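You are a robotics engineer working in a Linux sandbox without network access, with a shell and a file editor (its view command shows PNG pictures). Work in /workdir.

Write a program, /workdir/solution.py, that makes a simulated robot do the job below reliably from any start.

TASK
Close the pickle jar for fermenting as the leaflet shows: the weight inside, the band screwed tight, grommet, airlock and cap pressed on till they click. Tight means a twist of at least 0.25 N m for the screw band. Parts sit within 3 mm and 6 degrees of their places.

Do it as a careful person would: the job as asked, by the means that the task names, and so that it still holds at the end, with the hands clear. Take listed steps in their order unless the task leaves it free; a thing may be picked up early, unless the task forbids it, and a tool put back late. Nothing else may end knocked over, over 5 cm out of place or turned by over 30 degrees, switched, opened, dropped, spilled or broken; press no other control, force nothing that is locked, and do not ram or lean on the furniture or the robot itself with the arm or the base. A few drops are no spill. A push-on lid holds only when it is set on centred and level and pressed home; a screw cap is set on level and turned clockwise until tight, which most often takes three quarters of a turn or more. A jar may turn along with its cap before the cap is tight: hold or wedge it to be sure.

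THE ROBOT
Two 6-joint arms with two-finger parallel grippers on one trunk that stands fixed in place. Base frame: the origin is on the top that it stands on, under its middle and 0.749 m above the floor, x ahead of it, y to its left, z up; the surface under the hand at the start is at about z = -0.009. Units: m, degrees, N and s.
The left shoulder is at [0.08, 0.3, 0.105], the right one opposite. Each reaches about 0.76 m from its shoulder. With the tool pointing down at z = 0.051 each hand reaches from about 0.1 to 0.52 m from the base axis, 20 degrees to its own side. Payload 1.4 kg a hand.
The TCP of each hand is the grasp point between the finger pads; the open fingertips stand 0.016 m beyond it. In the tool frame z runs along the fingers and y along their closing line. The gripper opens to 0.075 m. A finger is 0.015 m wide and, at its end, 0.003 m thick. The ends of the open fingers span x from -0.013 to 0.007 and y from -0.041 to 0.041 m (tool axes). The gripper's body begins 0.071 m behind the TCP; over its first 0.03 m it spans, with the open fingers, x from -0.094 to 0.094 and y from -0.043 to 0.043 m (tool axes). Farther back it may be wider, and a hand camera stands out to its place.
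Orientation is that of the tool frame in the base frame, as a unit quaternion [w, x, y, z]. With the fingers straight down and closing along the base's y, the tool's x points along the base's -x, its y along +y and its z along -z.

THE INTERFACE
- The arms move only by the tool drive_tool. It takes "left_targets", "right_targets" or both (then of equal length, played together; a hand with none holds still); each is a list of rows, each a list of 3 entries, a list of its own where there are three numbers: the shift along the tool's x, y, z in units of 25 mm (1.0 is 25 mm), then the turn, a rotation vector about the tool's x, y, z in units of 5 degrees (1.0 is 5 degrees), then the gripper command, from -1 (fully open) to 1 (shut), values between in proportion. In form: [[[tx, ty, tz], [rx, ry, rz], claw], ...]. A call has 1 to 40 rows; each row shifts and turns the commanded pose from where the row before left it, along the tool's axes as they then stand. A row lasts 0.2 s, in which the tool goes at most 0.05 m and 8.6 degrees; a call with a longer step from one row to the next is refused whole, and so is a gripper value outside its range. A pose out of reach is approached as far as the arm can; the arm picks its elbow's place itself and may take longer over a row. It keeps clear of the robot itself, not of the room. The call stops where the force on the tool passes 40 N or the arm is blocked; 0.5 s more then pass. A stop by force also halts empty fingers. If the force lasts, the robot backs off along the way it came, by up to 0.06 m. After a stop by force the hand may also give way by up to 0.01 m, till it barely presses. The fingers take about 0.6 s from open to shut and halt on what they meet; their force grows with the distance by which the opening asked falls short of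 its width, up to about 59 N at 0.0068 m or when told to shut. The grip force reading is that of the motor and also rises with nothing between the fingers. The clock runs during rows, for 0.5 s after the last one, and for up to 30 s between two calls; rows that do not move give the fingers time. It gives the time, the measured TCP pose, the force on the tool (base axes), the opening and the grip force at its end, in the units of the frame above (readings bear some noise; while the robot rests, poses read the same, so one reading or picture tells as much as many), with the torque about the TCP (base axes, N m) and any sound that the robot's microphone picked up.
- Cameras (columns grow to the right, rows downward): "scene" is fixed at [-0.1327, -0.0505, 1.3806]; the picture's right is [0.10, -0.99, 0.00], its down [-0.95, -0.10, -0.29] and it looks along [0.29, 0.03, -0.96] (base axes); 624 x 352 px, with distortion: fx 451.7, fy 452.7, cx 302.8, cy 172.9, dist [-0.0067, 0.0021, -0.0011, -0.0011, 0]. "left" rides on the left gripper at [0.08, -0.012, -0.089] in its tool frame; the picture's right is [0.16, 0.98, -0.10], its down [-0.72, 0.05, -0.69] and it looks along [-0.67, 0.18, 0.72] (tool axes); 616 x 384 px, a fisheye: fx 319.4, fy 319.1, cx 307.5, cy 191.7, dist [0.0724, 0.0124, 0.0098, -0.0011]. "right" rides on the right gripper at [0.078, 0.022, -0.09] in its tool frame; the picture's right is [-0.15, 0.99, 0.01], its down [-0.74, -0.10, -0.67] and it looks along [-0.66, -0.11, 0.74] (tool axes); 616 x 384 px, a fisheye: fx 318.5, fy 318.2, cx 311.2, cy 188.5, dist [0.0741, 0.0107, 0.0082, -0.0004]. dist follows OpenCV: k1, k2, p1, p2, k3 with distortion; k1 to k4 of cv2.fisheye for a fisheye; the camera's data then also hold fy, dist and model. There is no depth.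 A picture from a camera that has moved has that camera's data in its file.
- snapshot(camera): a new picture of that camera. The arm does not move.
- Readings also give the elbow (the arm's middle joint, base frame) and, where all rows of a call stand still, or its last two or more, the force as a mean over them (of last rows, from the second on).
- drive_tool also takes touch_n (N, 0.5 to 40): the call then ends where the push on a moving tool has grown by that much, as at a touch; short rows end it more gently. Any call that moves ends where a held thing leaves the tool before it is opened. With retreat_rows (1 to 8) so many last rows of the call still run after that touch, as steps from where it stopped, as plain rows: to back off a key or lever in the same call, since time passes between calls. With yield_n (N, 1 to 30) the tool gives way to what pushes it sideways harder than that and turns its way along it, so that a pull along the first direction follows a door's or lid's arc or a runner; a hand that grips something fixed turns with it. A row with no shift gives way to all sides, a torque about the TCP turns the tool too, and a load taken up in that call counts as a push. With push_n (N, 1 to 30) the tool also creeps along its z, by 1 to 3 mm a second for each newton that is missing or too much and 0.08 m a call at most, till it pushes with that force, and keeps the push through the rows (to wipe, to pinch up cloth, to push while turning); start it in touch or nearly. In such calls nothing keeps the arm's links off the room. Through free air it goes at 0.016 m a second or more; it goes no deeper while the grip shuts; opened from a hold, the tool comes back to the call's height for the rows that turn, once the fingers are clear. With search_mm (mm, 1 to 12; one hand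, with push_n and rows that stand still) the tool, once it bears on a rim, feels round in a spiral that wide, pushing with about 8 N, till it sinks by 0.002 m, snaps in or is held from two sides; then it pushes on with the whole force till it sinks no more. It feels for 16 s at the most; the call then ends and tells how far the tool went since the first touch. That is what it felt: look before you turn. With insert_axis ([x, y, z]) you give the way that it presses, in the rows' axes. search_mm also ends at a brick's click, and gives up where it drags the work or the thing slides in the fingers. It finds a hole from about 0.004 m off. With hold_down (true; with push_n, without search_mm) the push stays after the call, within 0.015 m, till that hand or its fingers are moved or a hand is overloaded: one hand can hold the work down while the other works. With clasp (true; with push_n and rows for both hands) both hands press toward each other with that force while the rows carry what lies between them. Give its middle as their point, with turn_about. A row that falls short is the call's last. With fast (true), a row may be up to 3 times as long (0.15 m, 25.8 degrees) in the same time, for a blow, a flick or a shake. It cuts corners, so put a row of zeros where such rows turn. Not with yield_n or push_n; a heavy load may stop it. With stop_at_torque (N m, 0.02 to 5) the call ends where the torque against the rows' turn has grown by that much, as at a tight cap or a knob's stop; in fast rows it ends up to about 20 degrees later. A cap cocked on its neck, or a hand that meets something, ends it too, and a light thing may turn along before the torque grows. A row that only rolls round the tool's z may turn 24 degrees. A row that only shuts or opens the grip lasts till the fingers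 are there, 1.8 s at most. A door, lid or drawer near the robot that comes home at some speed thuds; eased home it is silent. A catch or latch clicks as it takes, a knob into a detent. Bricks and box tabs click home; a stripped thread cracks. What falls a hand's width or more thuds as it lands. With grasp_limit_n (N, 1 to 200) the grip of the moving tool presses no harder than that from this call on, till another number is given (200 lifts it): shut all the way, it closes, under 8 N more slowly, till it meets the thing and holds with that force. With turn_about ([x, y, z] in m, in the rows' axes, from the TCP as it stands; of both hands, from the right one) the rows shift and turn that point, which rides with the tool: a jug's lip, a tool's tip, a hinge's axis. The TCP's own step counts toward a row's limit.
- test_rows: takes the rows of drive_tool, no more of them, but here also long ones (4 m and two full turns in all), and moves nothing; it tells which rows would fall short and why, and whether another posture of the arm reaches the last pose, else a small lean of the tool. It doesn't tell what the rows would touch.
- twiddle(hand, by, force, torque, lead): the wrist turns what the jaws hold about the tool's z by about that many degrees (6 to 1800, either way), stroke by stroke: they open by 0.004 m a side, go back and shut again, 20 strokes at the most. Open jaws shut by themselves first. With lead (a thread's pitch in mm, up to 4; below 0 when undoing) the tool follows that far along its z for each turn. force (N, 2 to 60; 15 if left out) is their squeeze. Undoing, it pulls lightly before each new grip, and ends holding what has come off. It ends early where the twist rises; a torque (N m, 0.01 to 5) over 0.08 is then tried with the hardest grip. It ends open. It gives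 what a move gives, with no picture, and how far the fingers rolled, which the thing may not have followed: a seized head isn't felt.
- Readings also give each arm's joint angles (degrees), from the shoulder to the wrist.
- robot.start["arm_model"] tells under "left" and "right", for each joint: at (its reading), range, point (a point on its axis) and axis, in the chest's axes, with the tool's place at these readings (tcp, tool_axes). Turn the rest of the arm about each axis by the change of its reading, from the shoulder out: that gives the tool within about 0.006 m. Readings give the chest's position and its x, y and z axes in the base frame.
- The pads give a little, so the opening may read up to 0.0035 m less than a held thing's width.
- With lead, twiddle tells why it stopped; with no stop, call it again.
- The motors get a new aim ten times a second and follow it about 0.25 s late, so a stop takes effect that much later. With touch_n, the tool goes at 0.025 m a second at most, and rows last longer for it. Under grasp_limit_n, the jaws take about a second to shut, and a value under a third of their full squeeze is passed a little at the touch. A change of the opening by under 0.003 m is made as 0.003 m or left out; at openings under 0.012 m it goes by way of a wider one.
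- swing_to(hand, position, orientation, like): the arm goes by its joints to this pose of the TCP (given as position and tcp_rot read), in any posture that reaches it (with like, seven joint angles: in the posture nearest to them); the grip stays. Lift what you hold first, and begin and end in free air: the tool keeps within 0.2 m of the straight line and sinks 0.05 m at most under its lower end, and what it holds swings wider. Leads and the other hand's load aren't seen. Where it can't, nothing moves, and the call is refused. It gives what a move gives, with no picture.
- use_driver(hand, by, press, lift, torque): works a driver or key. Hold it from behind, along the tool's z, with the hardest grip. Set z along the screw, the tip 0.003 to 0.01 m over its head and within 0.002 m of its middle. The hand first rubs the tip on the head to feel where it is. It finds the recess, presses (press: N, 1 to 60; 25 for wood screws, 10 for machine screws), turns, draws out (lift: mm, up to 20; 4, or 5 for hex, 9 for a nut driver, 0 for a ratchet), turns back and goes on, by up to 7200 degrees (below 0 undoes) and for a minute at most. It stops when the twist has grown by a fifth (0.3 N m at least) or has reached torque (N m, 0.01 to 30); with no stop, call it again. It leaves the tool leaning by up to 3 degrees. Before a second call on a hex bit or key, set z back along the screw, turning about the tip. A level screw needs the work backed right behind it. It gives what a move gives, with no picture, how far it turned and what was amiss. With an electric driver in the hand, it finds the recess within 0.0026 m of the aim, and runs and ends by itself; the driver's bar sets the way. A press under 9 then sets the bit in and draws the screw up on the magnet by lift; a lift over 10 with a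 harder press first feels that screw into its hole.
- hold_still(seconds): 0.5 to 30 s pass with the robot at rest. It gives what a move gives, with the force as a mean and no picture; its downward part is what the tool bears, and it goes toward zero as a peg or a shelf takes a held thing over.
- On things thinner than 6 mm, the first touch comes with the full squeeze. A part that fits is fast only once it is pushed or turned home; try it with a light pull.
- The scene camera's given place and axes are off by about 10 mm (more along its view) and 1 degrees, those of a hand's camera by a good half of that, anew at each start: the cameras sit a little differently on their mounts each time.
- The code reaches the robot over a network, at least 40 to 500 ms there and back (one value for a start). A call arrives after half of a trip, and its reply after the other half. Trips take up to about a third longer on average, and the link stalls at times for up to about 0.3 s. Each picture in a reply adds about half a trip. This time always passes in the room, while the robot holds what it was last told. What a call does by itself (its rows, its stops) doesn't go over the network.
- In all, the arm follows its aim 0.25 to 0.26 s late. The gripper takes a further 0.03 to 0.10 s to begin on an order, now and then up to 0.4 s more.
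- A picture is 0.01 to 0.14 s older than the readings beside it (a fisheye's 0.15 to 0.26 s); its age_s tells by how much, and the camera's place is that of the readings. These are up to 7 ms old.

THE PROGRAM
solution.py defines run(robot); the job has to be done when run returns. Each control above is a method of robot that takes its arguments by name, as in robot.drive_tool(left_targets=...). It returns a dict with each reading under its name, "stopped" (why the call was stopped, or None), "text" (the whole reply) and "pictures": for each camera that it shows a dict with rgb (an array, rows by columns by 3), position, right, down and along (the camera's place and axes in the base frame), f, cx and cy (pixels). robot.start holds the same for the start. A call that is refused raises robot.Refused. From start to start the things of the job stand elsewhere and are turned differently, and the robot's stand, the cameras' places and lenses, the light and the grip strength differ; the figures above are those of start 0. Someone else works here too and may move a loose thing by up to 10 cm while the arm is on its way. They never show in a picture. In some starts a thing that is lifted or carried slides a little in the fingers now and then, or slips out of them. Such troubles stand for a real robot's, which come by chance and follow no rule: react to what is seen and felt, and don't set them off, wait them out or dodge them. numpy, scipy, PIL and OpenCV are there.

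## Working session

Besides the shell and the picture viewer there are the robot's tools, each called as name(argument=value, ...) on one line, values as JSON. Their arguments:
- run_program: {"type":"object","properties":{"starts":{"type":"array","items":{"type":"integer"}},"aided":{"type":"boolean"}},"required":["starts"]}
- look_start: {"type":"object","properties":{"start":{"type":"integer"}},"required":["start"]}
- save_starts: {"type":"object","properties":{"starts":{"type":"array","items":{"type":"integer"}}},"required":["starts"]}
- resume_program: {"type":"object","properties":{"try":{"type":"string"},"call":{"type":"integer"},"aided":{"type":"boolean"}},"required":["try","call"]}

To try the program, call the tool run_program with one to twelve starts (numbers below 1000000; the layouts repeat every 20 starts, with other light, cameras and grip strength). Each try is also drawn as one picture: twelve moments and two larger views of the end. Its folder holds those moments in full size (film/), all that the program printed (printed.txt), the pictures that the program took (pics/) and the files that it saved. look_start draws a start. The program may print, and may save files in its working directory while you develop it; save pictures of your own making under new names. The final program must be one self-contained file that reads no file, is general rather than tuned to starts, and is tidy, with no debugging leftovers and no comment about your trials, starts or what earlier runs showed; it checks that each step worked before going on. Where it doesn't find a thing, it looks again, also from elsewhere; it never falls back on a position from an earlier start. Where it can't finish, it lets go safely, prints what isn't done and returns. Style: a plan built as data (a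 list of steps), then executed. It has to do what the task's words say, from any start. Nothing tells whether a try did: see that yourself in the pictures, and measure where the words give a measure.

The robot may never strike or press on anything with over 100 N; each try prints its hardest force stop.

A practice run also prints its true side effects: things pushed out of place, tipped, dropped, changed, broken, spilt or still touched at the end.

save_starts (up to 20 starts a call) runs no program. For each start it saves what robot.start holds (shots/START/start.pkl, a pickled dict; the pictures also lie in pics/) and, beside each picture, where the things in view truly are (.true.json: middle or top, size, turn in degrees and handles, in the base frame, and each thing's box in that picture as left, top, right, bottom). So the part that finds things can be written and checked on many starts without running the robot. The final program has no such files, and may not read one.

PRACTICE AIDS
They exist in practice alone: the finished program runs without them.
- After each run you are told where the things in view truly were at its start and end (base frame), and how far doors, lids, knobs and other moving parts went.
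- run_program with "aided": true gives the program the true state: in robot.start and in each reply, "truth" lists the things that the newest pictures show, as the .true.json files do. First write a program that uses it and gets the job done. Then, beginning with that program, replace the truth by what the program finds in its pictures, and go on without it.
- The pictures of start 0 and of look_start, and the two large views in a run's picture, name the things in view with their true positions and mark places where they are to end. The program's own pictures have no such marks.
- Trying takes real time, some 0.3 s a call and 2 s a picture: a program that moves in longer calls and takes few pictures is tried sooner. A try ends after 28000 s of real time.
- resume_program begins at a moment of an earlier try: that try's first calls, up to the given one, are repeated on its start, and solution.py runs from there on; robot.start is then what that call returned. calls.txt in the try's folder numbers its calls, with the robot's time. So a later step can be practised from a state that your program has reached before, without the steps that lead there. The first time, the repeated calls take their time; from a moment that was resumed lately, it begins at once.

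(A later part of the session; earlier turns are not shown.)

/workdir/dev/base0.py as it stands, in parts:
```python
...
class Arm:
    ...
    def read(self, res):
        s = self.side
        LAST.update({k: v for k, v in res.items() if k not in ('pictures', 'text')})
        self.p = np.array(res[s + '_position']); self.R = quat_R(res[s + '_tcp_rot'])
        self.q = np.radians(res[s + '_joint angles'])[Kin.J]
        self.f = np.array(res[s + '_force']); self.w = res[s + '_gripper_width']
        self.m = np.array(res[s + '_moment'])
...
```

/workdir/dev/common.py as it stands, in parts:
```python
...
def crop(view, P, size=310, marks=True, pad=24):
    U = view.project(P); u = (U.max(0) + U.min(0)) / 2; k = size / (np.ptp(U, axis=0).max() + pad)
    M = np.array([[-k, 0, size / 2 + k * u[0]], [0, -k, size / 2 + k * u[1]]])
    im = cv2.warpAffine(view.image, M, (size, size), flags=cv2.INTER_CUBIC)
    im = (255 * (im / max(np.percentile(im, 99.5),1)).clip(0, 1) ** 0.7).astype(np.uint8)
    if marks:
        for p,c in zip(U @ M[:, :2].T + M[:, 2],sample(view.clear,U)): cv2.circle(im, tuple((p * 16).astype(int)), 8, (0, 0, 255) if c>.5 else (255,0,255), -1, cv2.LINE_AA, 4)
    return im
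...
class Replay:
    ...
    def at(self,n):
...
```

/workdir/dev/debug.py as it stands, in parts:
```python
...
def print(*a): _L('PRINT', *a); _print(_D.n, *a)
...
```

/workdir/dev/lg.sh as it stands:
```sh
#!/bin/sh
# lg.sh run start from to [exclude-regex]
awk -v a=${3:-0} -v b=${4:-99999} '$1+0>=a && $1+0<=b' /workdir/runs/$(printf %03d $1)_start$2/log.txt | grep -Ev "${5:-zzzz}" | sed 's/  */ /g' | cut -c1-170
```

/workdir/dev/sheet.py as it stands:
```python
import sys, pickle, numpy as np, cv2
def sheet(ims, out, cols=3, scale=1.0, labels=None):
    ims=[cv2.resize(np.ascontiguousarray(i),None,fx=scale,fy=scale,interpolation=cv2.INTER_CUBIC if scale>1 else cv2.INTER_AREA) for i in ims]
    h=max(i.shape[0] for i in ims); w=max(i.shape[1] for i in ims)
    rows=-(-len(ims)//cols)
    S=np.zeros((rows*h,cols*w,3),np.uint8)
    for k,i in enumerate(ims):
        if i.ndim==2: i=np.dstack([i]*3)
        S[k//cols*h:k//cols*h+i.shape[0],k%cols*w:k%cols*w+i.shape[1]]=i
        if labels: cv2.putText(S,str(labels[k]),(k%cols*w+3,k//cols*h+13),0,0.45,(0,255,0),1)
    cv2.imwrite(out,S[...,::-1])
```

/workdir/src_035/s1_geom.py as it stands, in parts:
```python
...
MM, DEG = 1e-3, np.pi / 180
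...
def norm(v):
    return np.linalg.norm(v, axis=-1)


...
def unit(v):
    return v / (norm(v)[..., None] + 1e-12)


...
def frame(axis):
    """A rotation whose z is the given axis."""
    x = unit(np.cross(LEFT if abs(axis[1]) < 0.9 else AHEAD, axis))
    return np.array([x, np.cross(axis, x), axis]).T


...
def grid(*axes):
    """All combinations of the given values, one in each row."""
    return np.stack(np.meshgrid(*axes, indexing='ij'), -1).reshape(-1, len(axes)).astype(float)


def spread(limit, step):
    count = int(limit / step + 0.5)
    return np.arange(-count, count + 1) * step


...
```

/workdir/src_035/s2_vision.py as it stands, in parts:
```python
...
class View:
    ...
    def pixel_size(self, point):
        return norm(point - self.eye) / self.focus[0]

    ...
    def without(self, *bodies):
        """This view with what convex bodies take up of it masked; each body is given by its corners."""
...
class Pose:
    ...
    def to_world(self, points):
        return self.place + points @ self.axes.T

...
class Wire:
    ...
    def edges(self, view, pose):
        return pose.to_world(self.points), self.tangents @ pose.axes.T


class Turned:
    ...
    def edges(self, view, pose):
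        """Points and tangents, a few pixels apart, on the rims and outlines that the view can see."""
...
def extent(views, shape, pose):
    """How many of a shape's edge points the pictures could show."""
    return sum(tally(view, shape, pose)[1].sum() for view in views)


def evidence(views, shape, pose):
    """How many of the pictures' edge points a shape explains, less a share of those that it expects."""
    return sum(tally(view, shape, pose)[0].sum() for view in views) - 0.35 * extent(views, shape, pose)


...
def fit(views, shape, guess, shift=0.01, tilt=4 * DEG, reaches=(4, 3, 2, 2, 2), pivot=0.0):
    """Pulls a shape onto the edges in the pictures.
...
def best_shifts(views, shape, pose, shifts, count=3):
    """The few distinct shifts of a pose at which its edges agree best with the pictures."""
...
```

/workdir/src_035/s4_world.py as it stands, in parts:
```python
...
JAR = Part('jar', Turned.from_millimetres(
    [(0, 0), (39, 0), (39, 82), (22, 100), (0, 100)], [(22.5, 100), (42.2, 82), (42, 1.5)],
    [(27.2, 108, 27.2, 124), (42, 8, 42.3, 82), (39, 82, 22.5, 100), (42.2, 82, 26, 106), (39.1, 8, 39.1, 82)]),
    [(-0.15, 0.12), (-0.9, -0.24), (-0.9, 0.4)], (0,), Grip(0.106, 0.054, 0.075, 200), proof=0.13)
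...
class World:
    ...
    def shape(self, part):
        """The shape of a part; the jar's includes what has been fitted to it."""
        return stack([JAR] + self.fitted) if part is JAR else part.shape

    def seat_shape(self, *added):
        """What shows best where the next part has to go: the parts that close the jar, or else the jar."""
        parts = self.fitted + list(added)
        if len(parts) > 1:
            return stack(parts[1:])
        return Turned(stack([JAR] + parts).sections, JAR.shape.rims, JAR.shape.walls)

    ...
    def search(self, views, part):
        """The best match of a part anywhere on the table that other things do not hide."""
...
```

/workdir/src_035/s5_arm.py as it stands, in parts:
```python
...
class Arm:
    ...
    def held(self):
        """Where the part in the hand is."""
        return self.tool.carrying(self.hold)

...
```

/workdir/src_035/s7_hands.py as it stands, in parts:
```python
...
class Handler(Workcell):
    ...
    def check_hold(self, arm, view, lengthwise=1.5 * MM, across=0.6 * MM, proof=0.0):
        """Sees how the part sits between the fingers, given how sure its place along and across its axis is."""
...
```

```bash
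cd /workdir/dev; ./lg.sh 36 344 195 262 'blend|lower \(|head pan' | cut -c1-200 | head -130
```

```text
 195 sight views_of_top ['r'] r27 s0.59 d(0.1 0.5 -0.1) ax(0.0 -0.1) sd(0.9 1.1 1.6)
 195 sight inspect ['r'] r27 s0.62 d(0.1 0.2 -0.2) ax(-0.1 -0.2) sd(0.9 1.1 1.7)
 195 like 0.94
 196 l n3 (141 165 239) e(-0.5 -1.1 0.9) F(-2 -1 -3) Mz0.01 w74.5 T(0 0 1) t0
 196 watch left True q(-58 137 -97 7 -2 -4) d0.31
 197 sight views_of_top ['l'] r27 s0.45 d(0.3 -2.3 -0.6) ax(0.1 -0.0) sd(1.8 2.5 1.6)
 197 sight inspect ['l'] r27 s0.45 d(0.3 -0.8 -0.4) ax(0.4 -0.1) sd(2.0 2.7 1.7)
 197 like 0.90
 197 INSPECT vented lid True me(0.0 0.2 -0.0) t0.2 T(0 0 1) t0
 197 === screw the band tight t=370.8
 197 present
 197 take
 197 grip left cost 2.5 q(-34 47 -51 19 -2 -1) pitch 12
 197 grip right cost 4.4 q(42 46 -52 31 1 -5) pitch 24
 198 r n28 (215 -452 270) e(-0.8 -0.2 -0.8) F(1 -0 1) Mz0.01 w75.0 T(449 40 18) t0
 199 l n22 (436 50 77) e(-1.1 -1.7 0.5) F(-5 3 -2) Mz0.00 w74.5 T(398 74 18) t0
 200 note screw band True s0.61 (392 79 19) t1.7 T(398 74 18) t0
 200 weigh 6.9 -> (392.0 78.9 7.8)
 200 grip left cost 3.7 q(-34 60 -73 25 -2 -1) pitch 10
 200 grip left cost 1.8 q(-34 60 -73 25 -2 -1) pitch 10
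 200 grip right cost 4.1 q(48 47 -52 28 4 -13) pitch 22
 201 l n5 (383 86 78) e(-1.4 0.8 0.1) F(4 -3 1) Mz0.00 w74.5 T(398 74 18) t0
 202 note screw band True s0.62 (393 79 18) t0.3 T(398 74 18) t0
 202 weigh 6.9 -> (393.2 78.7 7.3)
 202 grip left cost 2.5 q(-34 60 -72 25 -2 -1) pitch 10
 203 l n6 (389 80 43) e(-1.4 -0.6 2.6) F(-1 1 1) Mz-0.04 w74.5 T(398 74 18) t0
 204 l n3 (390 80 41) e(-1.5 -0.8 3.0) F(-1 1 1) Mz0.02 w74.5 T(398 74 18) t0
 205 l n3 (392 80 39) e(-1.2 -0.1 1.5) F(-4 3 0) Mz0.03 w74.5 T(398 74 18) t0
 206 l n3 (392 80 36) e(-1.0 -0.5 3.0) F(0 0 2) Mz0.05 w74.5 T(398 74 18) t0
 207 l n3 (392 79 34) e(-0.9 -0.8 2.7) F(-0 -0 1) Mz0.01 w74.5 T(398 74 18) t0
 208 l n3 (392 80 31) e(-1.0 -0.5 2.1) F(-0 0 2) Mz0.01 w74.5 T(398 74 18) t0
 209 l n3 (392 80 30) e(-1.1 -0.8 2.7) F(-0 -0 2) Mz-0.01 w74.5 T(398 74 18) t0
 210 l n3 (392 80 27) e(-0.6 -0.8 1.6) F(-1 0 1) Mz0.00 w74.5 T(398 74 18) t0
 211 l n3 (392 80 26) e(-0.6 -0.5 2.3) F(1 -1 4) Mz0.03 w74.5 T(398 74 18) t0
 212 l n3 (392 80 25) e(-0.9 -0.5 3.9) F(2 -2 7) Mz0.00 w74.4 T(398 74 18) t0
 212 LOWERED -0.3 
 212 weigh 6.9 -> (393.4 78.6 6.9)
 213 l n5 (392 80 29) e(-0.6 -0.7 -1.5) F(1 -1 -2) Mz0.03 w74.5 T(398 74 18) t0
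 214 l n3 (392 80 32) e(-0.8 -0.7 -1.2) F(0 -0 -2) Mz0.00 w74.5 T(398 74 18) t0
 215 l n2 (392 79 33) e(-0.7 -1.3 -0.2) F(-1 1 -1) Mz-0.02 w61.4 T(398 73 18) t0
 216 l n2 (392 79 33) e(-0.5 -1.2 -0.2) F(-2 1 -0) Mz0.03 w60.7 T(398 73 18) t0
 217 l n5 (391 80 46) e(-1.2 -0.6 -2.2) F(0 -0 -2) Mz0.00 w60.7 T(397 74 30) t0
 218 l n4 (392 80 63) e(-0.9 0.3 -2.5) F(0 -0 -2) Mz-0.03 w60.7 T(397 74 48) t0
 219 sight check_hold ['l'] r31 s0.62 d(-1.1 0.6 1.5) ax(0.1 -0.2) sd(0.6 0.4 1.3)
 219 hold screw band (1.0 -0.1 0.2) ax(-10.0 -0.0)
 220 l n24 (237 26 188) e(-1.8 -0.4 0.4) F(-0 1 -1) Mz-0.05 w60.5 me(-1.7 -0.5 43.4) t0.3 T(0 2 45) t4 y-31/-122
 221 sight check_hold ['l'] r31 s0.57 d(0.0 0.3 1.7) ax(-2.0 3.3) sd(0.5 0.6 1.3)
 221 hold screw band (1.3 0.1 -0.8) ax(-6.5 -0.1)
 221 sight sight_seat ['l'] r27 s0.30 d(-15.0 19.5 3.8) ax(0.1 0.0) sd(0.6 0.7 1.6)
 221 SEAT screw band own mid(13.3 -19.7 40.5) t3.9 T(0 2 45) t4 y-31/-122
 222 l n5 (223 45 175) e(-1.1 -0.1 -0.9) F(2 -3 2) Mz0.00 w60.5 me(-1.2 -0.2 31.0) t0.2 T(-15 22 31) t0 y-31/-122
 223 r n21 (154 -131 230) e(0.3 -1.2 -1.7) F(0 -0 2) Mz-0.04 w75.0 T(-15 22 31) t0 y-31/-122
 223 watch right True q(51 130 -98 10 15 -20) d0.33
 224 l n3 (223 46 170) e(-1.7 0.6 -0.0) F(3 -3 2) Mz0.03 w60.5 me(-1.7 0.7 26.0) t0.3 T(-15 22 26) t0 y-31/-122
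 225 l n3 (224 45 169) e(-2.2 0.8 -0.7) F(-2 2 -1) Mz-0.01 w60.5 me(-0.8 0.4 25.4) t0.3 T(-15 22 26) t0 y-31/-122
 226 l n3 (224 44 170) e(-2.1 0.1 -0.3) F(1 -2 1) Mz0.01 w60.5 me(-0.1 -0.7 26.2) t0.1 T(-14 21 27) t0 y-31/-122
 227 sight check_hold ['l'] r31 s0.55 d(-0.4 0.0 0.4) ax(-0.1 0.0) sd(0.5 0.5 1.3)
 227 hold screw band (1.3 -0.3 -1.0) ax(-6.5 -0.1)
 227 sight sight_seat ['l'] r27 s0.27 d(-6.4 5.8 3.9) ax(-0.0 0.0) sd(0.5 0.6 1.5)
 227 SEAT screw band own mid(6.1 -6.6 22.5) t0.1 T(-14 21 27) t0 y-31/-122
 228 sight sight_gap ['r'] r27 s0.15 d(9.4 -3.9 -1.3) ax(0.0 -0.0) sd(1.7 3.6 1.7)
 228 sight sight_gap ['r'] r31 s0.50 d(-7.6 6.1 3.6) ax(0.2 -0.0) sd(1.3 3.1 1.5)
 228 SEAT screw band side none t0.1 T(-14 21 27) t0 y-31/-122
 229 l n3 (220 50 170) e(-1.6 0.6 0.0) F(2 -4 2) Mz0.01 w60.5 me(0.4 -0.3 26.6) t0.2 T(-18 26 27) t0 y-31/-122
 230 sight check_hold ['l'] r31 s0.50 d(-0.2 0.3 0.1) ax(0.0 0.1) sd(0.5 0.5 1.3)
 230 hold screw band (1.5 -0.3 -0.9) ax(-6.7 -0.0)
 230 sight sight_seat ['l'] r27 s0.30 d(-1.8 1.8 4.4) ax(0.0 0.0) sd(0.7 0.8 2.1)
 230 SEAT screw band own mid(2.1 -1.9 22.1) t0.1 T(-18 26 27) t0 y-31/-122
 231 sight sight_gap ['r'] r27 s0.11 d(10.7 -3.0 1.0) ax(-0.0 -0.0) sd(1.6 3.6 1.7)
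 231 sight sight_gap ['r'] r31 s0.25 d(-7.5 2.7 1.2) ax(-0.4 0.7) sd(1.4 3.4 1.5)
 231 SEAT screw band side none t0.1 T(-18 26 27) t0 y-31/-122
 231 PRESENTED screw band l p7 me(0.9 -0.7 24.9) T(-18 26 27) t0 y-31/-122
 232 l n3 (219 50 167) e(-1.4 0.3 -0.1) F(2 -3 1) Mz0.00 w60.5 me(0.5 -0.5 21.5) t0.1 T(-19 26 23) t0 y-31/-122
 233 l n3 (219 51 166) e(-1.3 1.0 -0.3) F(2 -3 2) Mz0.02 w60.5 me(0.2 0.6 20.8) t0.1 T(-19 27 23) t0 y-31/-122
 234 l n3 (218 50 167) e(-1.7 0.6 0.2) F(2 -3 2) Mz0.02 w60.5 me(-0.4 -0.2 21.5) t0.1 T(-19 27 23) t0 y-31/-122
 235 l n3 (219 50 166) e(-1.8 0.2 0.2) F(1 -2 2) Mz0.04 w60.5 me(-0.1 -0.5 21.1) t0.2 T(-19 27 23) t0 y-31/-122
 236 l n3 (219 49 163) e(-1.7 -0.2 -0.9) F(1 -1 0) Mz0.02 w60.5 me(0.1 -0.9 18.1) t0.2 T(-19 26 20) t0 y-31/-122
 237 l n3 (218 50 161) e(-2.0 -0.3 0.8) F(2 -3 5) Mz0.03 w60.5 me(-0.3 -0.6 15.7) t0.4 T(-19 26 18) t1 y-32/-122
 237 LOWERED 8.7 T(-19 26 18) t1 y-32/-122
 238 l n3 (219 48 166) e(-1.2 -1.4 0.2) F(-1 3 -3) Mz-0.01 w60.5 me(0.2 -2.2 21.0) t0.8 T(-19 25 23) t1 y-32/-122
 239 l n3 (219 49 166) e(-1.2 -1.9 -0.2) F(2 -3 2) Mz0.02 w60.5 me(0.1 -1.5 20.6) t0.6 T(-19 25 22) t1 y-32/-122
 240 l n3 (218 52 167) e(-1.1 -0.7 0.4) F(-1 1 -1) Mz0.05 w60.5 me(-0.3 1.5 21.5) t0.1 T(-20 28 24) t0 y-32/-122
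 241 l n3 (218 52 166) e(-1.2 -0.3 0.4) F(-1 0 0) Mz0.03 w60.5 me(-0.5 1.4 21.1) t0.1 T(-20 28 23) t0 y-32/-122
 242 l n3 (218 52 166) e(-1.3 0.2 1.5) F(0 -1 1) Mz0.00 w60.5 me(-0.7 1.9 20.3) t0.1 T(-21 28 23) t0 y-32/-122
 243 l n3 (218 52 161) e(-1.5 0.3 1.1) F(1 -2 2) Mz0.00 w60.5 me(-0.8 1.4 16.1) t0.2 T(-20 28 18) t0 y-32/-122
 244 l n3 (218 51 161) e(-2.0 0.7 2.7) F(0 -1 5) Mz0.00 w60.5 me(-1.0 1.2 15.7) t0.2 T(-20 28 18) t0 y-32/-122
 245 l n3 (218 52 159) e(-2.8 2.7 2.6) F(-0 -1 6) Mz-0.02 w60.3 me(-1.1 2.2 13.5) t0.2 T(-21 28 16) t6 y-31/-122
 246 l n3 (218 52 158) e(-3.1 2.8 3.9) F(-1 -1 8) Mz-0.01 w60.3 me(-1.2 2.0 12.8) t0.4 T(-21 28 16) t7 y-30/-122
 246 LOWERED 5.8 T(-21 28 16) t7 y-30/-122
 247 sight check_hold ['l'] r31 s0.49 d(0.6 -0.4 2.1) ax(-4.0 5.6) sd(0.4 0.5 1.3)
 247 hold screw band (2.0 -0.1 -1.0) ax(0.6 -0.5)
 248 r n21 (217 -450 270) e(0.5 1.3 -0.6) F(-0 0 -2) Mz0.04 w75.0 T(-21 28 16) t7 y-30/-122
 248 twist
 249 l n9 (218 60 156) e(-2.2 10.1 3.9) F(-1 3 7) Mz0.09 w60.3 me(-0.7 10.4 12.4) t5.7 T(225 57 144) t11
 250 l n2 (219 52 153) e(-1.3 1.7 1.5) F(-0 1 2) Mz0.04 w75.0 T(169 150 5) t177
 251 sight regrip_band ['l'] r31 s0.11 d(-2.9 7.3 -1.4) ax(-0.2 -0.1) sd(0.3 0.6 1.2)
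 251 PRINT Setback: the band is not where it was.
 251 recover
 252 l n6 (219 51 167) e(-0.7 -0.9 0.3) F(-2 3 -2) Mz0.02 w75.0 T(170 149 3) t180
 253 l n4 (218 50 185) e(-1.6 -1.4 0.3) F(-2 3 -3) Mz0.02 w75.0 T(170 149 3) t180
 253 grip left cost 1.5 q(-57 86 -78 5 -2 -1) pitch 10
 253 grip right cost 2.4 q(66 66 -53 2 -0 -3) pitch 14
 254 l n6 (212 67 201) e(-1.4 -1.6 0.1) F(1 -2 1) Mz-0.03 w75.0 T(170 149 3) t180
 255 note screw band False s0.12 (218 56 138) t7.3 T(170 149 3) t180
 255 PRINT Setback: the screw band is not where it was.
 255 recover
 255 present
 255 find
 259 l n28 (327 323 284) e(-2.5 1.4 -0.9) F(1 2 3) Mz0.00 w0.0 T(170 149 3) t180
 261 l n12 (271 132 285) e(-0.2 -0.1 2.0) F(0 -0 -0) Mz0.02 w0.0 T(170 149 3) t180
```

```bash
cd /workdir/dev; cat pic.py; python pic.py 36:344:221 36:344:227 36:344:228 36:344:195
```

```text
exec(open('common.py').read())
# pic.py run:start:call ... : full pictures with fixtures and board drawn
I=[]
for a in sys.argv[1:]:
    r,s,n=a.split(':'); R=Replay(int(r),s); v=R.at(int(n)); W=R.job.world; im=None
    def box(m,h):
        C=m+h*CUBE; return np.vstack([np.linspace(C[i],C[j],25) for i in range(8) for j in range(i) if (CUBE[i]!=CUBE[j]).sum()==1])
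    if W:
        im=overlay(v,W.board.to_world(box(-BOARD_SIZE*UP/2,BOARD_SIZE/2)),im,(0,255,0))
        for m,h in W.fixtures: im=overlay(v,box(m,h),im,(255,0,0))
    I.append((v.image.astype(np.uint8) if im is None else im)[::-1,::-1])
while len(I)%2: I.append(0*I[0])
cv2.imwrite('/workdir/v/a.png',np.vstack([np.hstack([cv2.resize(x,(770,480)) for x in I[i:i+2]]) for i in range(0,len(I),2)])[...,::-1])
```

View /workdir/v/a.png

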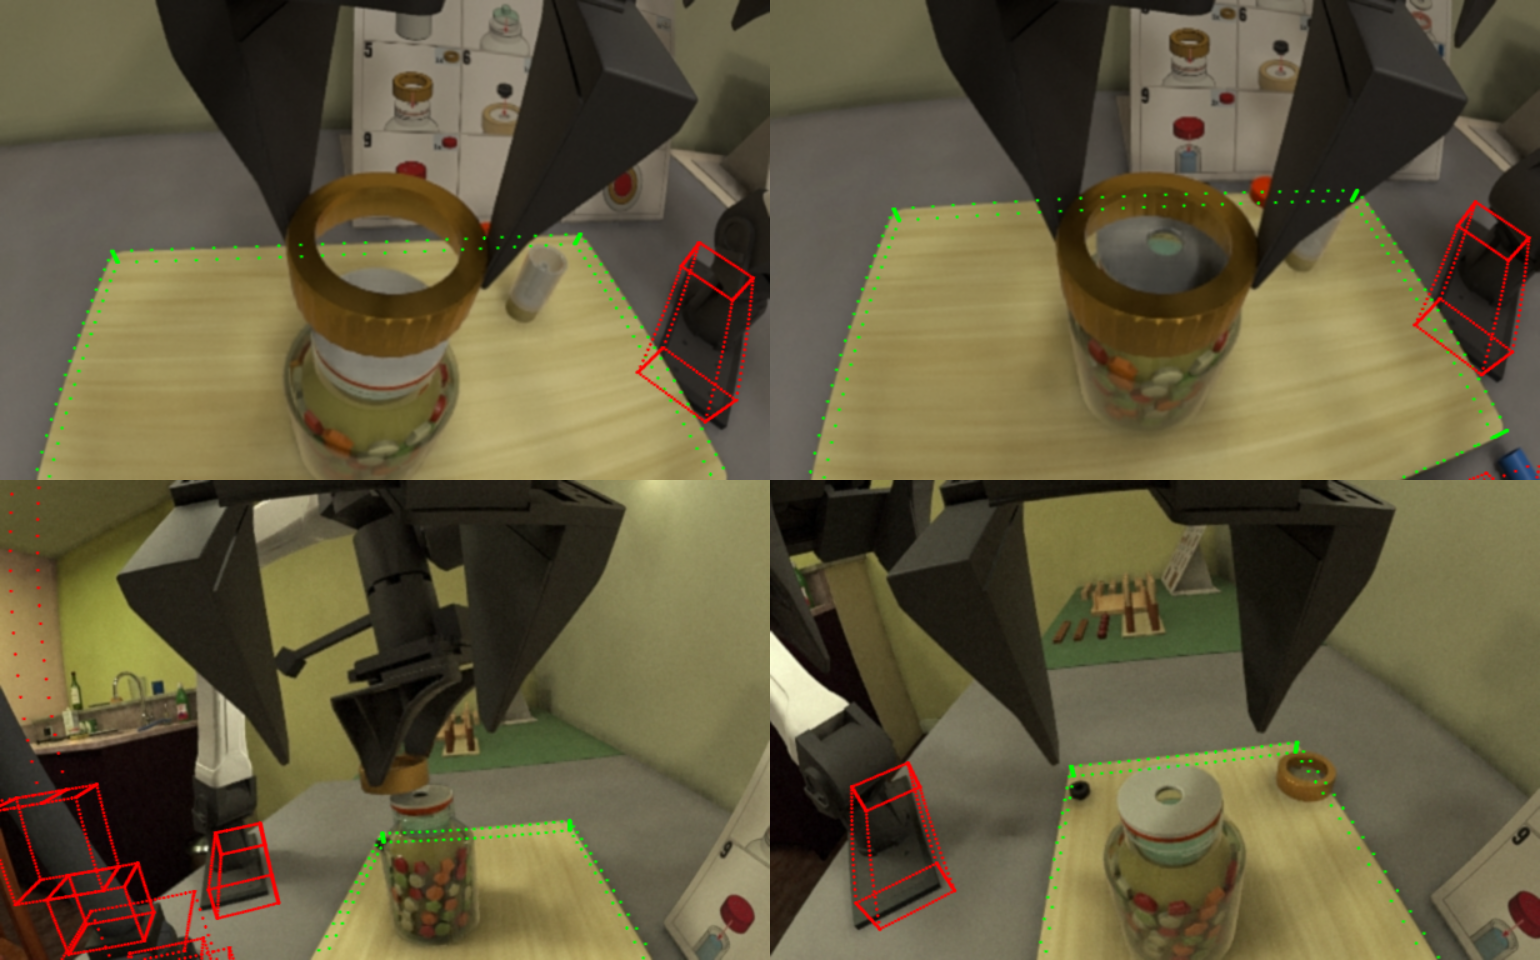

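```bash
cd /workdir/dev; cat > t_s344.py <<'E'
from common import *
R=Replay(36,344); J=R.job; I=[]
for n in (221,227):
    v=R.at(n); a=v.arm; W=J.world; shape=W.seat_shape()
    J.check_hold(a,v); v=v.without(a.held.to_world(a.load.shape.hull))
    guess=W.poses[JAR]; pivot=shape.height; reach=0.015 if n==221 else .007
    centre = guess.at(pivot)
    ray, step = centre - v.eye, max(1.5 * v.pixel_size(centre), reach / 15)
    steps, depths = spread(reach, step), spread(reach, step * norm(ray) / shape.radius)
    shifts = grid(steps, steps, depths) @ frame(unit(ray)).T
    for st in [guess]+best_shifts([v],shape,guess,shifts,3):
        p=fit([v],shape,st,3*MM,.3*DEG,(3,2,2,2),pivot); print(n,(p.at(pivot)-centre)*1e3,round(p.support,2),round(st.support,2),round(extent([v],shape,p),1),round(evidence([v],shape,p),1))
        I.append(crop(v,shape.edges(v,p)[0],380,pad=70))
cv2.imwrite('/workdir/v/a.png',np.vstack([np.hstack(I[:4]),np.hstack(I[4:])])[...,::-1])
E
python t_s344.py
```

```text
221 [-1.18  0.22  1.47] 0.25 0.0 104.7 -3.0
221 [-15.05  19.53   3.8 ] 0.3 0.26 148.5 1.9
221 [-17.62  18.57   2.56] 0.29 0.25 152.6 -8.1
221 [ -1.94  -1.95 -10.87] 0.38 0.25 93.7 4.9
227 [-0.63  0.91  1.84] 0.08 0.0 79.0 -19.9
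227 [-6.45  5.78  3.86] 0.27 0.22 118.2 1.2
227 [-9.03  4.08  5.39] 0.25 0.2 120.2 1.3
227 [-8.64  7.65  2.11] 0.19 0.19 121.1 -12.9
```

View /workdir/v/a.png

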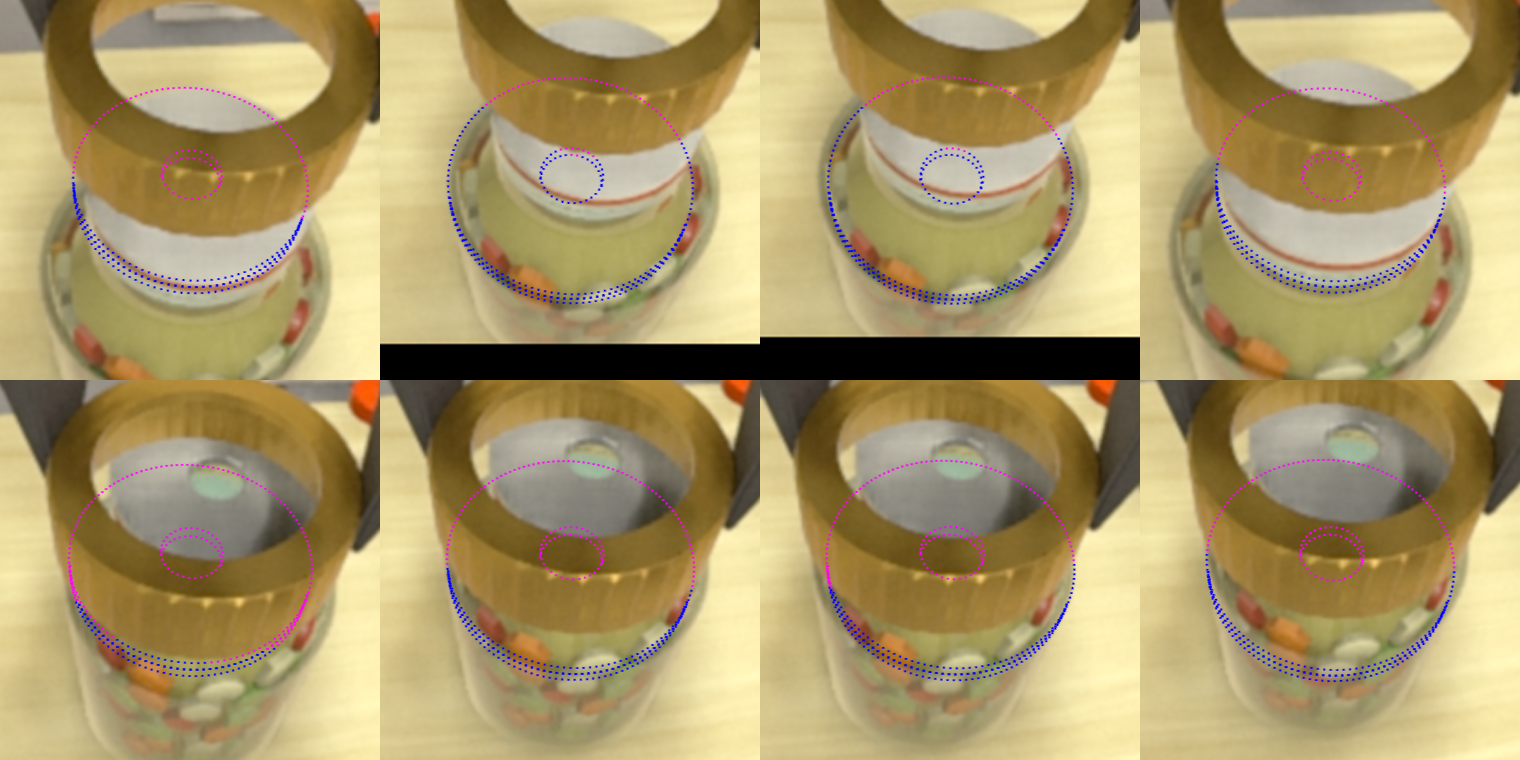

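```bash
cd /workdir/dev; cat > st_seat.py <<'E'
import glob,re,collections,numpy as np
S=collections.defaultdict(list); G=collections.defaultdict(list); P=collections.defaultdict(list)
num=lambda s:[float(x) for x in s.split()]
for f in sorted(glob.glob('/workdir/runs/02[5-8]*/log.txt')+glob.glob('/workdir/runs/03*/log.txt')):
    L=open(f).read().split('\n'); name=f.split('/')[-2].replace('_start',':'); first=False
    for i,l in enumerate(L):
        if l.strip().endswith(' present'): first=True
        m=re.search(r'(\d+) +sight sight_seat .* s(\S+) d\((.*?)\)',l)
        if m:
            k=re.search(r'SEAT (.*) own',L[i+1]); 
            S[(k.group(1) if k else 'FAIL',first)].append((float(m.group(2)),np.linalg.norm(num(m.group(3))[:2]),name+':'+m.group(1))); first=False
        m=re.search(r'(\d+) +SEAT (.*) side (none)?',l)
        if m: G[m.group(2)].append((bool(m.group(3)),name+':'+m.group(1),re.search(r' s(\S+) d',L[i-2]).group(1),re.search(r' s(\S+) d',L[i-1]).group(1)))
        m=re.search(r'(\d+) +PRESENTED (.*) [lr] p\d+ me\((.*?)\) T\((.*?)\)',l)
        if m: P[m.group(2)].append((np.linalg.norm((np.array(num(m.group(3)))-num(m.group(4)))[:2]),name+':'+m.group(1)))
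for k in sorted(S):
    v=sorted(S[k]); s=np.array([x[0] for x in v]); d=np.array([x[1] for x in v])
    print(k,len(v),'s',np.percentile(s,[0,5,25,50]).round(2),'d',np.percentile(d,[50,90,99,100]).round(1),[f'{x[2]} s{x[0]} d{x[1]:.0f}' for x in v if x[1]>12][:8])
for k,v in G.items(): print(k,len(v),[x[1:] for x in v if x[0]][:12])
for k,v in P.items():
    v=sorted(v); print(k,len(v),np.percentile([x[0] for x in v],[50,90,99]).round(1),[f'{x[1]} {x[0]:.1f}' for x in v[-4:]])
E
python st_seat.py
```

```text
('FAIL', True) 1 s [0.22 0.22 0.22 0.22] d [21.1 21.1 21.1 21.1] ['031:218:254 s0.22 d21']
('airlock', False) 102 s [0.39 0.43 0.48 0.52] d [0.9 2.  4.4 4.5] []
('airlock', True) 73 s [0.42 0.46 0.51 0.55] d [ 1.7  4.6  9.2 11.1] []
('airlock cap', False) 96 s [0.28 0.35 0.47 0.51] d [0.7 1.8 2.4 2.5] []
('airlock cap', True) 72 s [0.26 0.34 0.49 0.54] d [1.3 5.1 6.6 6.9] []
('airlock float', False) 78 s [0.45 0.46 0.49 0.52] d [0.8 1.9 3.1 3.1] []
('airlock float', True) 64 s [0.4  0.45 0.51 0.54] d [ 1.6  6.5  9.3 12.6] ['032:261:451 s0.54 d13']
('glass weight', False) 101 s [0.16 0.17 0.34 0.39] d [1.1 4.6 8.6 8.9] []
('glass weight', True) 69 s [0.15 0.22 0.35 0.37] d [ 2.5 10.  17.1 17.4] ['030:207:68 s0.18 d17', '027:96:64 s0.23 d17', '033:273:76 s0.34 d15', '028:128:162 s0.41 d15', '032:268:71 s0.45 d15']
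('grommet', False) 96 s [0.44 0.46 0.5  0.54] d [0.7 1.7 2.3 3.1] []
('grommet', True) 70 s [0.47 0.48 0.52 0.55] d [ 2.5  4.3 11.2 12.4] ['027:117:716 s0.49 d12']
('screw band', False) 94 s [0.27 0.42 0.51 0.63] d [1.4 2.6 5.7 8.6] []
('screw band', True) 73 s [0.3  0.41 0.46 0.48] d [ 1.5  4.5 16.4 24.6] ['036:344:221 s0.3 d25', '031:216:273 s0.42 d13']
('sealing ring', False) 102 s [0.22 0.29 0.35 0.39] d [0.8 2.1 5.8 6.1] []
('sealing ring', True) 76 s [0.24 0.3  0.36 0.38] d [ 1.7  7.8 12.1 13. ] ['030:207:132 s0.37 d13']
('vented lid', False) 82 s [0.36 0.48 0.52 0.54] d [0.7 1.6 2.3 2.8] []
('vented lid', True) 67 s [0.4  0.54 0.59 0.63] d [ 1.7  4.4  8.1 10.3] []
glass weight 95 [('027:96:70', '0.05', '0.35')]
sealing ring 89 [('027:98:212', '0.35', '0.18'), ('031:213:252', '0.26', '0.05'), ('033:216:134', '0.24', '0.21')]
vented lid 79 [('031:217:159', '0.46', '0.22'), ('033:273:348', '0.52', '0.24')]
screw band 85 [('031:216:280', '0.21', '0.47'), ('036:344:228', '0.15', '0.50'), ('036:344:231', '0.11', '0.25')]
grommet 89 [('027:117:891', '0.38', '0.03'), ('032:263:380', '0.53', '0.17')]
airlock 94 [('027:81:450', '0.55', '0.08'), ('028:137:438', '0.61', '0.10'), ('030:209:381', '0.13', '0.35'), ('031:244:374', '0.50', '0.09')]
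airlock float 68 []
airlock cap 82 []
glass weight 67 [1.3 2.3 4.8] ['034:278:82 3.0', '030:207:83 4.3', '028:138:131 4.6', '032:218:76 5.1']
sealing ring 71 [1.  2.5 5.6] ['032:213:132 3.8', '033:213:147 3.9', '033:273:134 5.5', '031:213:252 5.9']
vented lid 67 [0.7 1.5 5.6] ['027:83:176 1.6', '027:88:281 2.3', '027:92:269 2.7', '036:404:187 11.3']
screw band 70 [ 1.   1.6 11.7] ['030:209:210 2.1', '031:216:280 2.1', '034:292:274 2.3', '036:344:231 32.7']
grommet 70 [0.6 1.4 3. ] ['032:213:501 2.5', '031:213:634 2.7', '033:273:538 2.8', '027:117:891 3.4']
airlock 69 [0.7 1.4 3.1] ['028:137:462 1.6', '034:278:443 1.7', '028:121:728 2.0', '028:121:530 5.3']
airlock float 62 [0.7 1.3 1.6] ['027:83:459 1.4', '032:218:505 1.5', '031:215:449 1.5', '032:262:541 1.8']
airlock cap 71 [0.8 1.2 2. ] ['027:81:628 1.5', '032:262:593 1.6', '027:88:605 1.8', '030:207:530 2.5']
```

```bash
cd /workdir/dev; ./lg.sh 36 404 172 256 'blend|lower \(|head pan' | cut -c1-170 | grep -v "^ *\(20[5-9]\|21[0-5]\|22[0-9]\|23[0-3]\|24[0-9]\) *[lr] n" | head -110
```

```text
 172 r n3 (345 -86 24) e(0.4 -0.6 5.0) F(-1 2 9) Mz-0.02 w74.5 T(348 -89 13) t0
 172 LOWERED -1.9 
 172 weigh 5.5 -> (347.8 -85.1 5.5)
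 173 r n5 (346 -86 27) e(0.2 -1.1 0.5) F(-2 -1 -2) Mz-0.04 w74.5 T(348 -89 13) t0
 174 r n3 (345 -85 29) e(0.1 -0.6 0.6) F(-0 -0 -1) Mz-0.02 w74.5 T(348 -89 13) t0
 175 r n2 (345 -86 28) e(0.1 -1.2 0.5) F(-0 -0 -1) Mz0.03 w53.5 T(347 -89 13) t0
 176 r n2 (346 -86 29) e(0.2 -1.2 0.7) F(-0 -0 -0) Mz0.01 w53.2 T(347 -89 13) t0
 177 r n5 (345 -86 41) e(-0.3 -0.5 -0.6) F(1 -0 -2) Mz0.01 w53.2 T(347 -90 25) t0
 178 r n4 (345 -85 60) e(-0.1 0.0 -0.0) F(-0 -0 -2) Mz0.02 w53.2 T(347 -89 44) t0
 179 sight check_hold ['r'] r27 s0.64 d(-2.6 -0.6 1.8) ax(-0.1 0.0) sd(1.0 0.2 1.3)
 179 hold vented lid (1.4 -0.1 -0.9) ax(-11.7 -0.2)
 180 r n21 (241 18 184) e(0.2 -0.6 0.8) F(-2 -4 -3) Mz0.00 w53.2 me(0.3 -0.7 31.7) t0.3 T(1 -5 34) t1
 181 sight check_hold ['r'] r27 s0.58 d(-0.4 -0.7 1.9) ax(-0.3 0.2) sd(0.6 0.7 1.3)
 181 hold vented lid (1.4 -0.1 -1.7) ax(-11.7 -0.2)
 181 sight sight_seat ['r'] r27 s0.40 d(-10.0 -2.4 8.4) ax(-0.1 0.1) sd(0.6 0.7 1.5)
 181 SEAT vented lid own mid(10.3 1.6 24.2) t0.3 T(1 -5 34) t1
 182 r n4 (231 14 170) e(0.3 -2.2 -0.8) F(3 4 2) Mz-0.03 w53.2 me(0.3 -2.4 19.2) t0.4 T(-8 -9 20) t1
 183 l n28 (121 154 226) e(-0.4 0.8 1.9) F(-1 0 1) Mz-0.03 w74.8 T(-8 -9 20) t1
 183 watch left True q(-75 137 -101 8 9 -16) d0.31
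 184 r n3 (230 14 164) e(-0.0 -2.8 -1.1) F(2 4 2) Mz-0.02 w53.2 me(-0.0 -2.9 12.9) t0.4 T(-9 -10 14) t1
 185 r n3 (230 16 166) e(-0.2 -2.5 -0.5) F(-1 -3 -2) Mz0.05 w53.2 me(-0.2 -0.2 14.4) t0.1 T(-9 -7 16) t0
 186 sight check_hold ['r'] r27 s0.61 d(-0.1 -0.3 0.6) ax(-0.3 -0.1) sd(0.6 0.8 1.3)
 186 hold vented lid (1.5 -0.2 -2.0) ax(-11.5 -0.1)
 186 sight sight_seat ['r'] r27 s0.61 d(-0.8 0.3 3.5) ax(0.0 0.1) sd(0.6 0.8 1.4)
 186 SEAT vented lid own mid(0.7 -0.6 11.2) t0.3 T(-9 -7 16) t0
 187 sight sight_gap ['l'] r27 s0.60 d(0.7 -6.8 2.9) ax(-0.0 -0.0) sd(2.1 2.6 1.5)
 187 sight sight_gap ['l'] r27 s0.34 d(0.4 -0.2 -4.0) ax(-0.6 -0.3) sd(2.1 2.7 1.4)
 187 SEAT vented lid side mid(0.3 -0.6 10.8) t0.3 T(-9 -7 16) t0
 187 PRESENTED vented lid r p12 me(0.5 -0.9 12.2) T(-9 -7 16) t0
 188 r n3 (230 16 163) e(0.2 -3.3 -0.1) F(2 3 2) Mz0.01 w53.2 me(0.3 -1.0 9.8) t0.3 T(-9 -7 13) t0
 189 r n3 (229 17 163) e(-0.2 -3.5 0.5) F(2 2 2) Mz0.02 w53.2 me(-0.3 -0.4 9.7) t0.3 T(-10 -7 13) t0
 190 r n3 (230 19 162) e(-0.3 -2.0 0.4) F(-2 -4 -3) Mz0.03 w53.2 me(-0.3 1.5 9.0) t0.3 T(-10 -4 13) t0
 191 r n3 (229 18 162) e(-0.6 -0.9 0.5) F(-0 -1 -0) Mz0.03 w53.2 me(-0.4 1.4 9.1) t0.3 T(-11 -4 13) t0
 192 r n3 (229 18 162) e(-0.7 -0.4 0.5) F(-0 -0 1) Mz-0.01 w53.2 me(-0.3 1.4 9.0) t0.1 T(-10 -5 13) t0
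 193 r n3 (229 18 162) e(-0.8 0.2 0.5) F(-0 -0 1) Mz-0.01 w53.2 me(-0.3 1.4 9.0) t0.1 T(-10 -5 13) t0
 194 r n3 (230 19 161) e(-0.6 0.4 0.9) F(-1 -3 -1) Mz0.01 w53.2 me(-0.1 1.5 7.4) t0.2 T(-10 -4 11) t0
 195 r n3 (230 16 157) e(-0.5 -0.9 -1.3) F(2 5 3) Mz0.03 w53.2 me(0.1 -0.8 3.3) t0.3 T(-10 -6 7) t2
 196 r n3 (230 16 156) e(-0.2 -0.6 0.4) F(2 4 5) Mz0.03 w53.2 me(0.1 -0.9 3.0) t0.2 T(-10 -6 7) t2
 196 LOWERED 2.0 T(-10 -6 7) t2
 197 sight check_hold ['r'] r27 s0.58 d(-1.1 -1.6 4.8) ax(-0.3 -0.4) sd(0.6 0.8 1.3)
 197 hold vented lid (2.8 -0.1 -4.1) ax(-10.8 -0.1)
 197 let_go
 198 r n2 (230 16 156) e(0.1 -0.6 0.2) F(0 0 2) Mz-0.02 w63.0 T(-8 -5 6) t13
 199 r n5 (231 17 173) e(0.4 0.3 1.5) F(-3 -4 -3) Mz0.00 w63.0 T(-8 -5 6) t13
 200 r n5 (228 11 201) e(0.3 0.1 0.2) F(1 2 -0) Mz-0.04 w63.0 T(-8 -5 6) t13
 200 inspect
 201 r n4 (207 -9 209) e(-1.9 -0.9 -1.0) F(2 2 2) Mz0.04 w75.0 T(-8 -5 6) t13
 201 watch right True q(64 83 -64 0 -2 0) d0.19
 202 sight views_of_top ['r'] r27 s0.32 d(4.6 5.6 2.0) ax(0.1 0.1) sd(0.9 1.1 1.7)
 202 sight inspect ['r'] r27 s0.60 d(-3.8 -5.3 3.9) ax(10.5 7.7) sd(0.9 1.2 1.7)
 202 like 0.90
 203 l n3 (121 153 228) e(0.5 -0.8 1.3) F(1 1 -2) Mz-0.01 w74.8 T(-8 -5 6) t13
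 203 watch left True q(-75 137 -100 8 9 -16) d0.31
 204 sight views_of_top ['l'] r27 s0.29 d(-5.7 13.3 11.3) ax(0.2 0.1) sd(2.0 2.4 1.5)
 204 sight inspect ['l'] r27 s0.46 d(-3.6 -4.5 -3.6) ax(9.0 8.4) sd(2.1 2.6 1.5)
 204 like 0.73
 204 INSPECT vented lid False me(-0.3 0.8 -0.9) t12.8 T(-8 -5 6) t13
 204 PRINT Setback: the vented lid is not in its place.
 204 recover
 204 inspect
 205 watch right True q(64 83 -64 0 -2 0) d0.19
 206 sight views_of_top ['r'] r27 s0.31 d(4.6 5.6 2.0) ax(0.2 0.1) sd(0.9 1.1 1.7)
 206 sight inspect ['r'] r27 s0.59 d(-3.7 -5.3 4.0) ax(10.4 7.7) sd(0.9 1.2 1.7)
 206 like 0.93
 207 watch left True q(-75 137 -100 8 9 -16) d0.31
 208 sight views_of_top ['l'] r27 s0.29 d(12.0 -14.2 -1.7) ax(0.2 0.1) sd(2.1 2.6 1.5)
 208 sight inspect ['l'] r27 s0.56 d(-3.4 0.6 1.5) ax(10.0 7.5) sd(2.3 2.8 1.6)
 208 like 0.90
 208 INSPECT vented lid False me(-1.0 -0.2 -0.1) t12.8 T(-8 -5 6) t13
 208 present
 208 take
 208 grip left cost 2.3 q(-52 78 -71 6 -15 0) pitch 10
 208 grip right cost 3.2 q(60 66 -54 -5 0 12) pitch 18
 211 note vented lid True s0.57 (229 16 139) t12.8 T(-8 -5 6) t13
 211 grip left cost 3.5 q(-53 81 -73 8 -15 -1) pitch 10
 216 l n3 (231 20 157) e(0.6 1.4 1.5) F(-1 2 -1) Mz0.01 w74.8 T(-8 -5 6) t13
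 217 l n2 (233 21 157) e(2.5 2.1 0.7) F(-1 1 -0) Mz0.04 w52.4 T(-6 -6 7) t17
 218 l n2 (233 21 156) e(2.0 1.9 0.2) F(2 -2 2) Mz0.00 w52.1 T(-6 -6 6) t18
 219 ! drive_tool {'stopped': 'stopped in row 5 (left hand): the held thing left the tool; the commanded pose is now the measured one'}
 219 PRINT Setback: the vented lid slipped out of the fingers.
 219 recover
 222 inspect
 224 watch left True q(-60 90 -71 2 -2 -5) d0.19
 225 sight views_of_top ['l'] r27 s0.26 d(9.7 -10.3 -5.2) ax(0.1 0.1) sd(0.9 1.1 1.6)
 225 sight inspect ['l'] r27 s0.54 d(-5.9 4.6 9.0) ax(8.9 12.2) sd(1.1 1.2 1.7)
 225 like 0.97
 226 watch right True q(76 132 -99 10 -12 10) d0.31
 227 sight views_of_top ['r'] r27 s0.29 d(4.9 1.2 14.0) ax(0.0 0.1) sd(2.1 2.8 1.6)
 227 sight inspect ['r'] r27 s0.61 d(0.1 -1.2 -6.3) ax(9.8 11.9) sd(2.3 3.1 1.6)
 227 like 0.58
 227 INSPECT vented lid False me(-1.0 -0.4 0.0) t15.3 T(-6 -7 6) t17
 227 present
 227 take
 227 grip left cost 2.7 q(-50 82 -77 10 -12 -28) pitch 10
 227 grip right cost 3.4 q(61 64 -51 -7 -1 5) pitch 20
 230 note vented lid True s0.55 (233 13 139) t16.4 T(-6 -7 6) t17
 230 grip left cost 3.5 q(-49 81 -75 9 -14 -28) pitch 10
 234 l n3 (235 18 158) e(-1.1 1.0 -0.9) F(-2 2 -1) Mz-0.01 w74.8 T(-6 -7 6) t17
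 235 l n2 (236 24 157) e(-0.5 6.0 -1.8) F(1 3 2) Mz-0.04 w19.6 T(-8 -4 7) t12 JT4
 236 l n2 (236 23 157) e(-0.6 5.8 -1.9) F(2 2 3) Mz0.03 w19.3 T(-8 -4 7) t12 JT4
 236 PRINT Setback: the fingers did not close on the vented lid.
 236 recover
 237 l n2 (235 24 157) e(-0.9 6.4 -2.2) F(0 4 -0) Mz0.00 w31.4 T(-7 -2 5) t11 JT1
 238 l n5 (238 23 172) e(1.5 0.6 -0.1) F(-3 2 -3) Mz0.01 w31.1 T(-5 -1 4) t16
 239 l n4 (238 24 191) e(1.3 1.7 1.2) F(-3 2 -2) Mz0.01 w31.1 T(-5 -1 4) t16
 239 inspect
 240 watch left True q(-61 90 -71 2 -1 -6) d0.19
 241 sight views_of_top ['l'] r27 s0.30 d(7.1 -11.1 -4.8) ax(0.1 0.1) sd(1.0 1.1 1.6)
 241 sight inspect ['l'] r27 s0.44 d(-7.2 5.1 7.6) ax(11.3 7.8) sd(1.0 1.2 1.7)
 241 like 0.92
```

```bash
cd /workdir/dev; ./lg.sh 36 324 0 262 '^ *[0-9]+ +[lr] n[0-9]|sight |blend|lower \(|twist|head pan' | cut -c1-150 | head -70
```

```text
 0 === look over the table t=0.0
 27 note jar True s0.35 (148 56 69) t0.3 T(153 52 70) t0
 27 note screw band True s0.72 (445 44 17) t0.5 T(449 40 18) t0
 27 note vented lid True s0.64 (343 -86 13) t0.6 T(348 -89 13) t0
 27 note sealing ring True s0.79 (354 242 -4) t0.1 T(359 238 -3) t0
 27 note airlock cap True s0.64 (289 -195 14) t0.5 T(293 -198 14) t0
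 27 note airlock float True s0.25 (-23 -108 3) t88.6 T(-17 -112 4) t89
 27 note glass weight False s0.10 (455 185 4) t1.5 T(459 180 5) t0
 27 note grommet True s0.68 (261 198 14) t2.3 T(266 194 15) t0
 27 note airlock True s0.38 (223 -146 41) t0.5 T(227 -150 42) t0
 27 === stand the jar where both hands reach it t=60.1
 27 take
 27 grip left cost 1.6 q(-70 93 -91 11 -3 0) pitch 10
 27 grip right cost 1.7 q(76 69 -62 5 -1 -2) pitch 10
 29 note jar True s0.34 (148 53 70) t0.5 T(153 52 70) t0
 29 weigh 7.4 -> (147.9 52.7 7.6)
 29 grip left cost 2.3 q(-70 92 -90 11 -2 -0) pitch 10
 37 hold jar (0.4 1.0 -4.5) ax(-9.6 0.2)
 37 set_down
 47 LOWERED 5.2 T(244 19 70) t0
 47 let_go
 51 note jar True s0.40 (239 22 73) t0.6 T(245 20 70) t0
 51 weigh 7.4 -> (239.4 21.8 9.0)
 51 === lay the weight into the jar t=127.2
 51 present
 51 find
 55 watch left True q(-17 64 -68 17 -1 -7) d0.19
 56 note glass weight False s0.03 (454 186 3) t0.8 T(459 180 5) t0
 80 note glass weight False s0.03 (454 186 4) t0.8 T(459 180 5) t0
 80 PRINT Setback: the glass weight is nowhere to be seen.
 80 recover
 80 present
 80 find
 84 watch left True q(-17 73 -83 31 -0 -7) d0.19
 85 note glass weight False s0.06 (454 185 4) t0.6 T(459 180 5) t0
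 98 watch left True q(-18 73 -83 31 -0 -7) d0.19
 99 note glass weight False s0.06 (455 185 4) t0.4 T(459 180 5) t0
 111 note glass weight False s0.04 (455 185 4) t0.5 T(459 180 5) t0
 111 PRINT Setback: the glass weight is nowhere to be seen.
 111 recover
 111 present
 111 find
 115 watch left True q(-17 73 -83 31 -0 -7) d0.19
 116 note glass weight False s0.06 (455 186 3) t0.7 T(459 180 5) t0
 140 note glass weight False s0.04 (455 185 4) t0.6 T(459 180 5) t0
 140 PRINT Setback: the glass weight is nowhere to be seen.
 140 recover
 140 present
 140 find
 144 watch left True q(-17 73 -83 31 -0 -7) d0.19
 145 note glass weight False s0.05 (455 186 4) t0.5 T(459 180 5) t0
 169 note glass weight False s0.03 (455 186 3) t0.5 T(459 180 5) t0
 169 PRINT Setback: the glass weight is nowhere to be seen.
 169 recover
 169 present
 169 find
 173 watch left True q(-18 65 -69 17 -0 -8) d0.19
 174 note glass weight False s0.03 (454 185 4) t0.1 T(459 180 5) t0
 198 note glass weight False s0.02 (455 185 4) t1.1 T(459 180 5) t0
 198 PRINT Setback: the glass weight is nowhere to be seen.
 198 recover
 198 present
 198 find
 202 watch left True q(-18 74 -83 30 -0 -7) d0.19
 203 note glass weight False s0.06 (456 184 2) t0.3 T(459 180 5) t0
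 216 watch left True q(-17 74 -83 31 -0 -7) d0.19
 217 note glass weight False s0.06 (455 186 4) t0.6 T(459 180 5) t0
 229 note glass weight False s0.03 (455 185 4) t0.2 T(459 180 5) t0
 229 PRINT Setback: the glass weight is nowhere to be seen.
 229 recover
```

```bash
cd /workdir/dev; cat > crops.py <<'E'
import pickle,sys,cv2,numpy as np
# crops.py run:start:from:to
I=[]
for a in sys.argv[1:]:
    r,s,lo,hi=map(int,a.split(':'))
    I+=[cv2.resize(cv2.imdecode(c,1),(300,300),interpolation=cv2.INTER_CUBIC) for n,l,c in pickle.load(open(f'/workdir/runs/{r:03d}_start{s}/crops.pkl','rb')) if lo<=n<=hi]
I=I[:25]
while len(I)%5: I.append(0*I[0])
cv2.imwrite('/workdir/v/a.png',np.vstack([np.hstack(I[i:i+5]) for i in range(0,len(I),5)]))
E
python crops.py 36:404:181:187 36:324:56:56 36:324:85:85; cp ../v/a.png ../v/b.png; python pic.py 36:404:181 36:404:187 36:324:56 36:324:85
```

```text
(no output)
```

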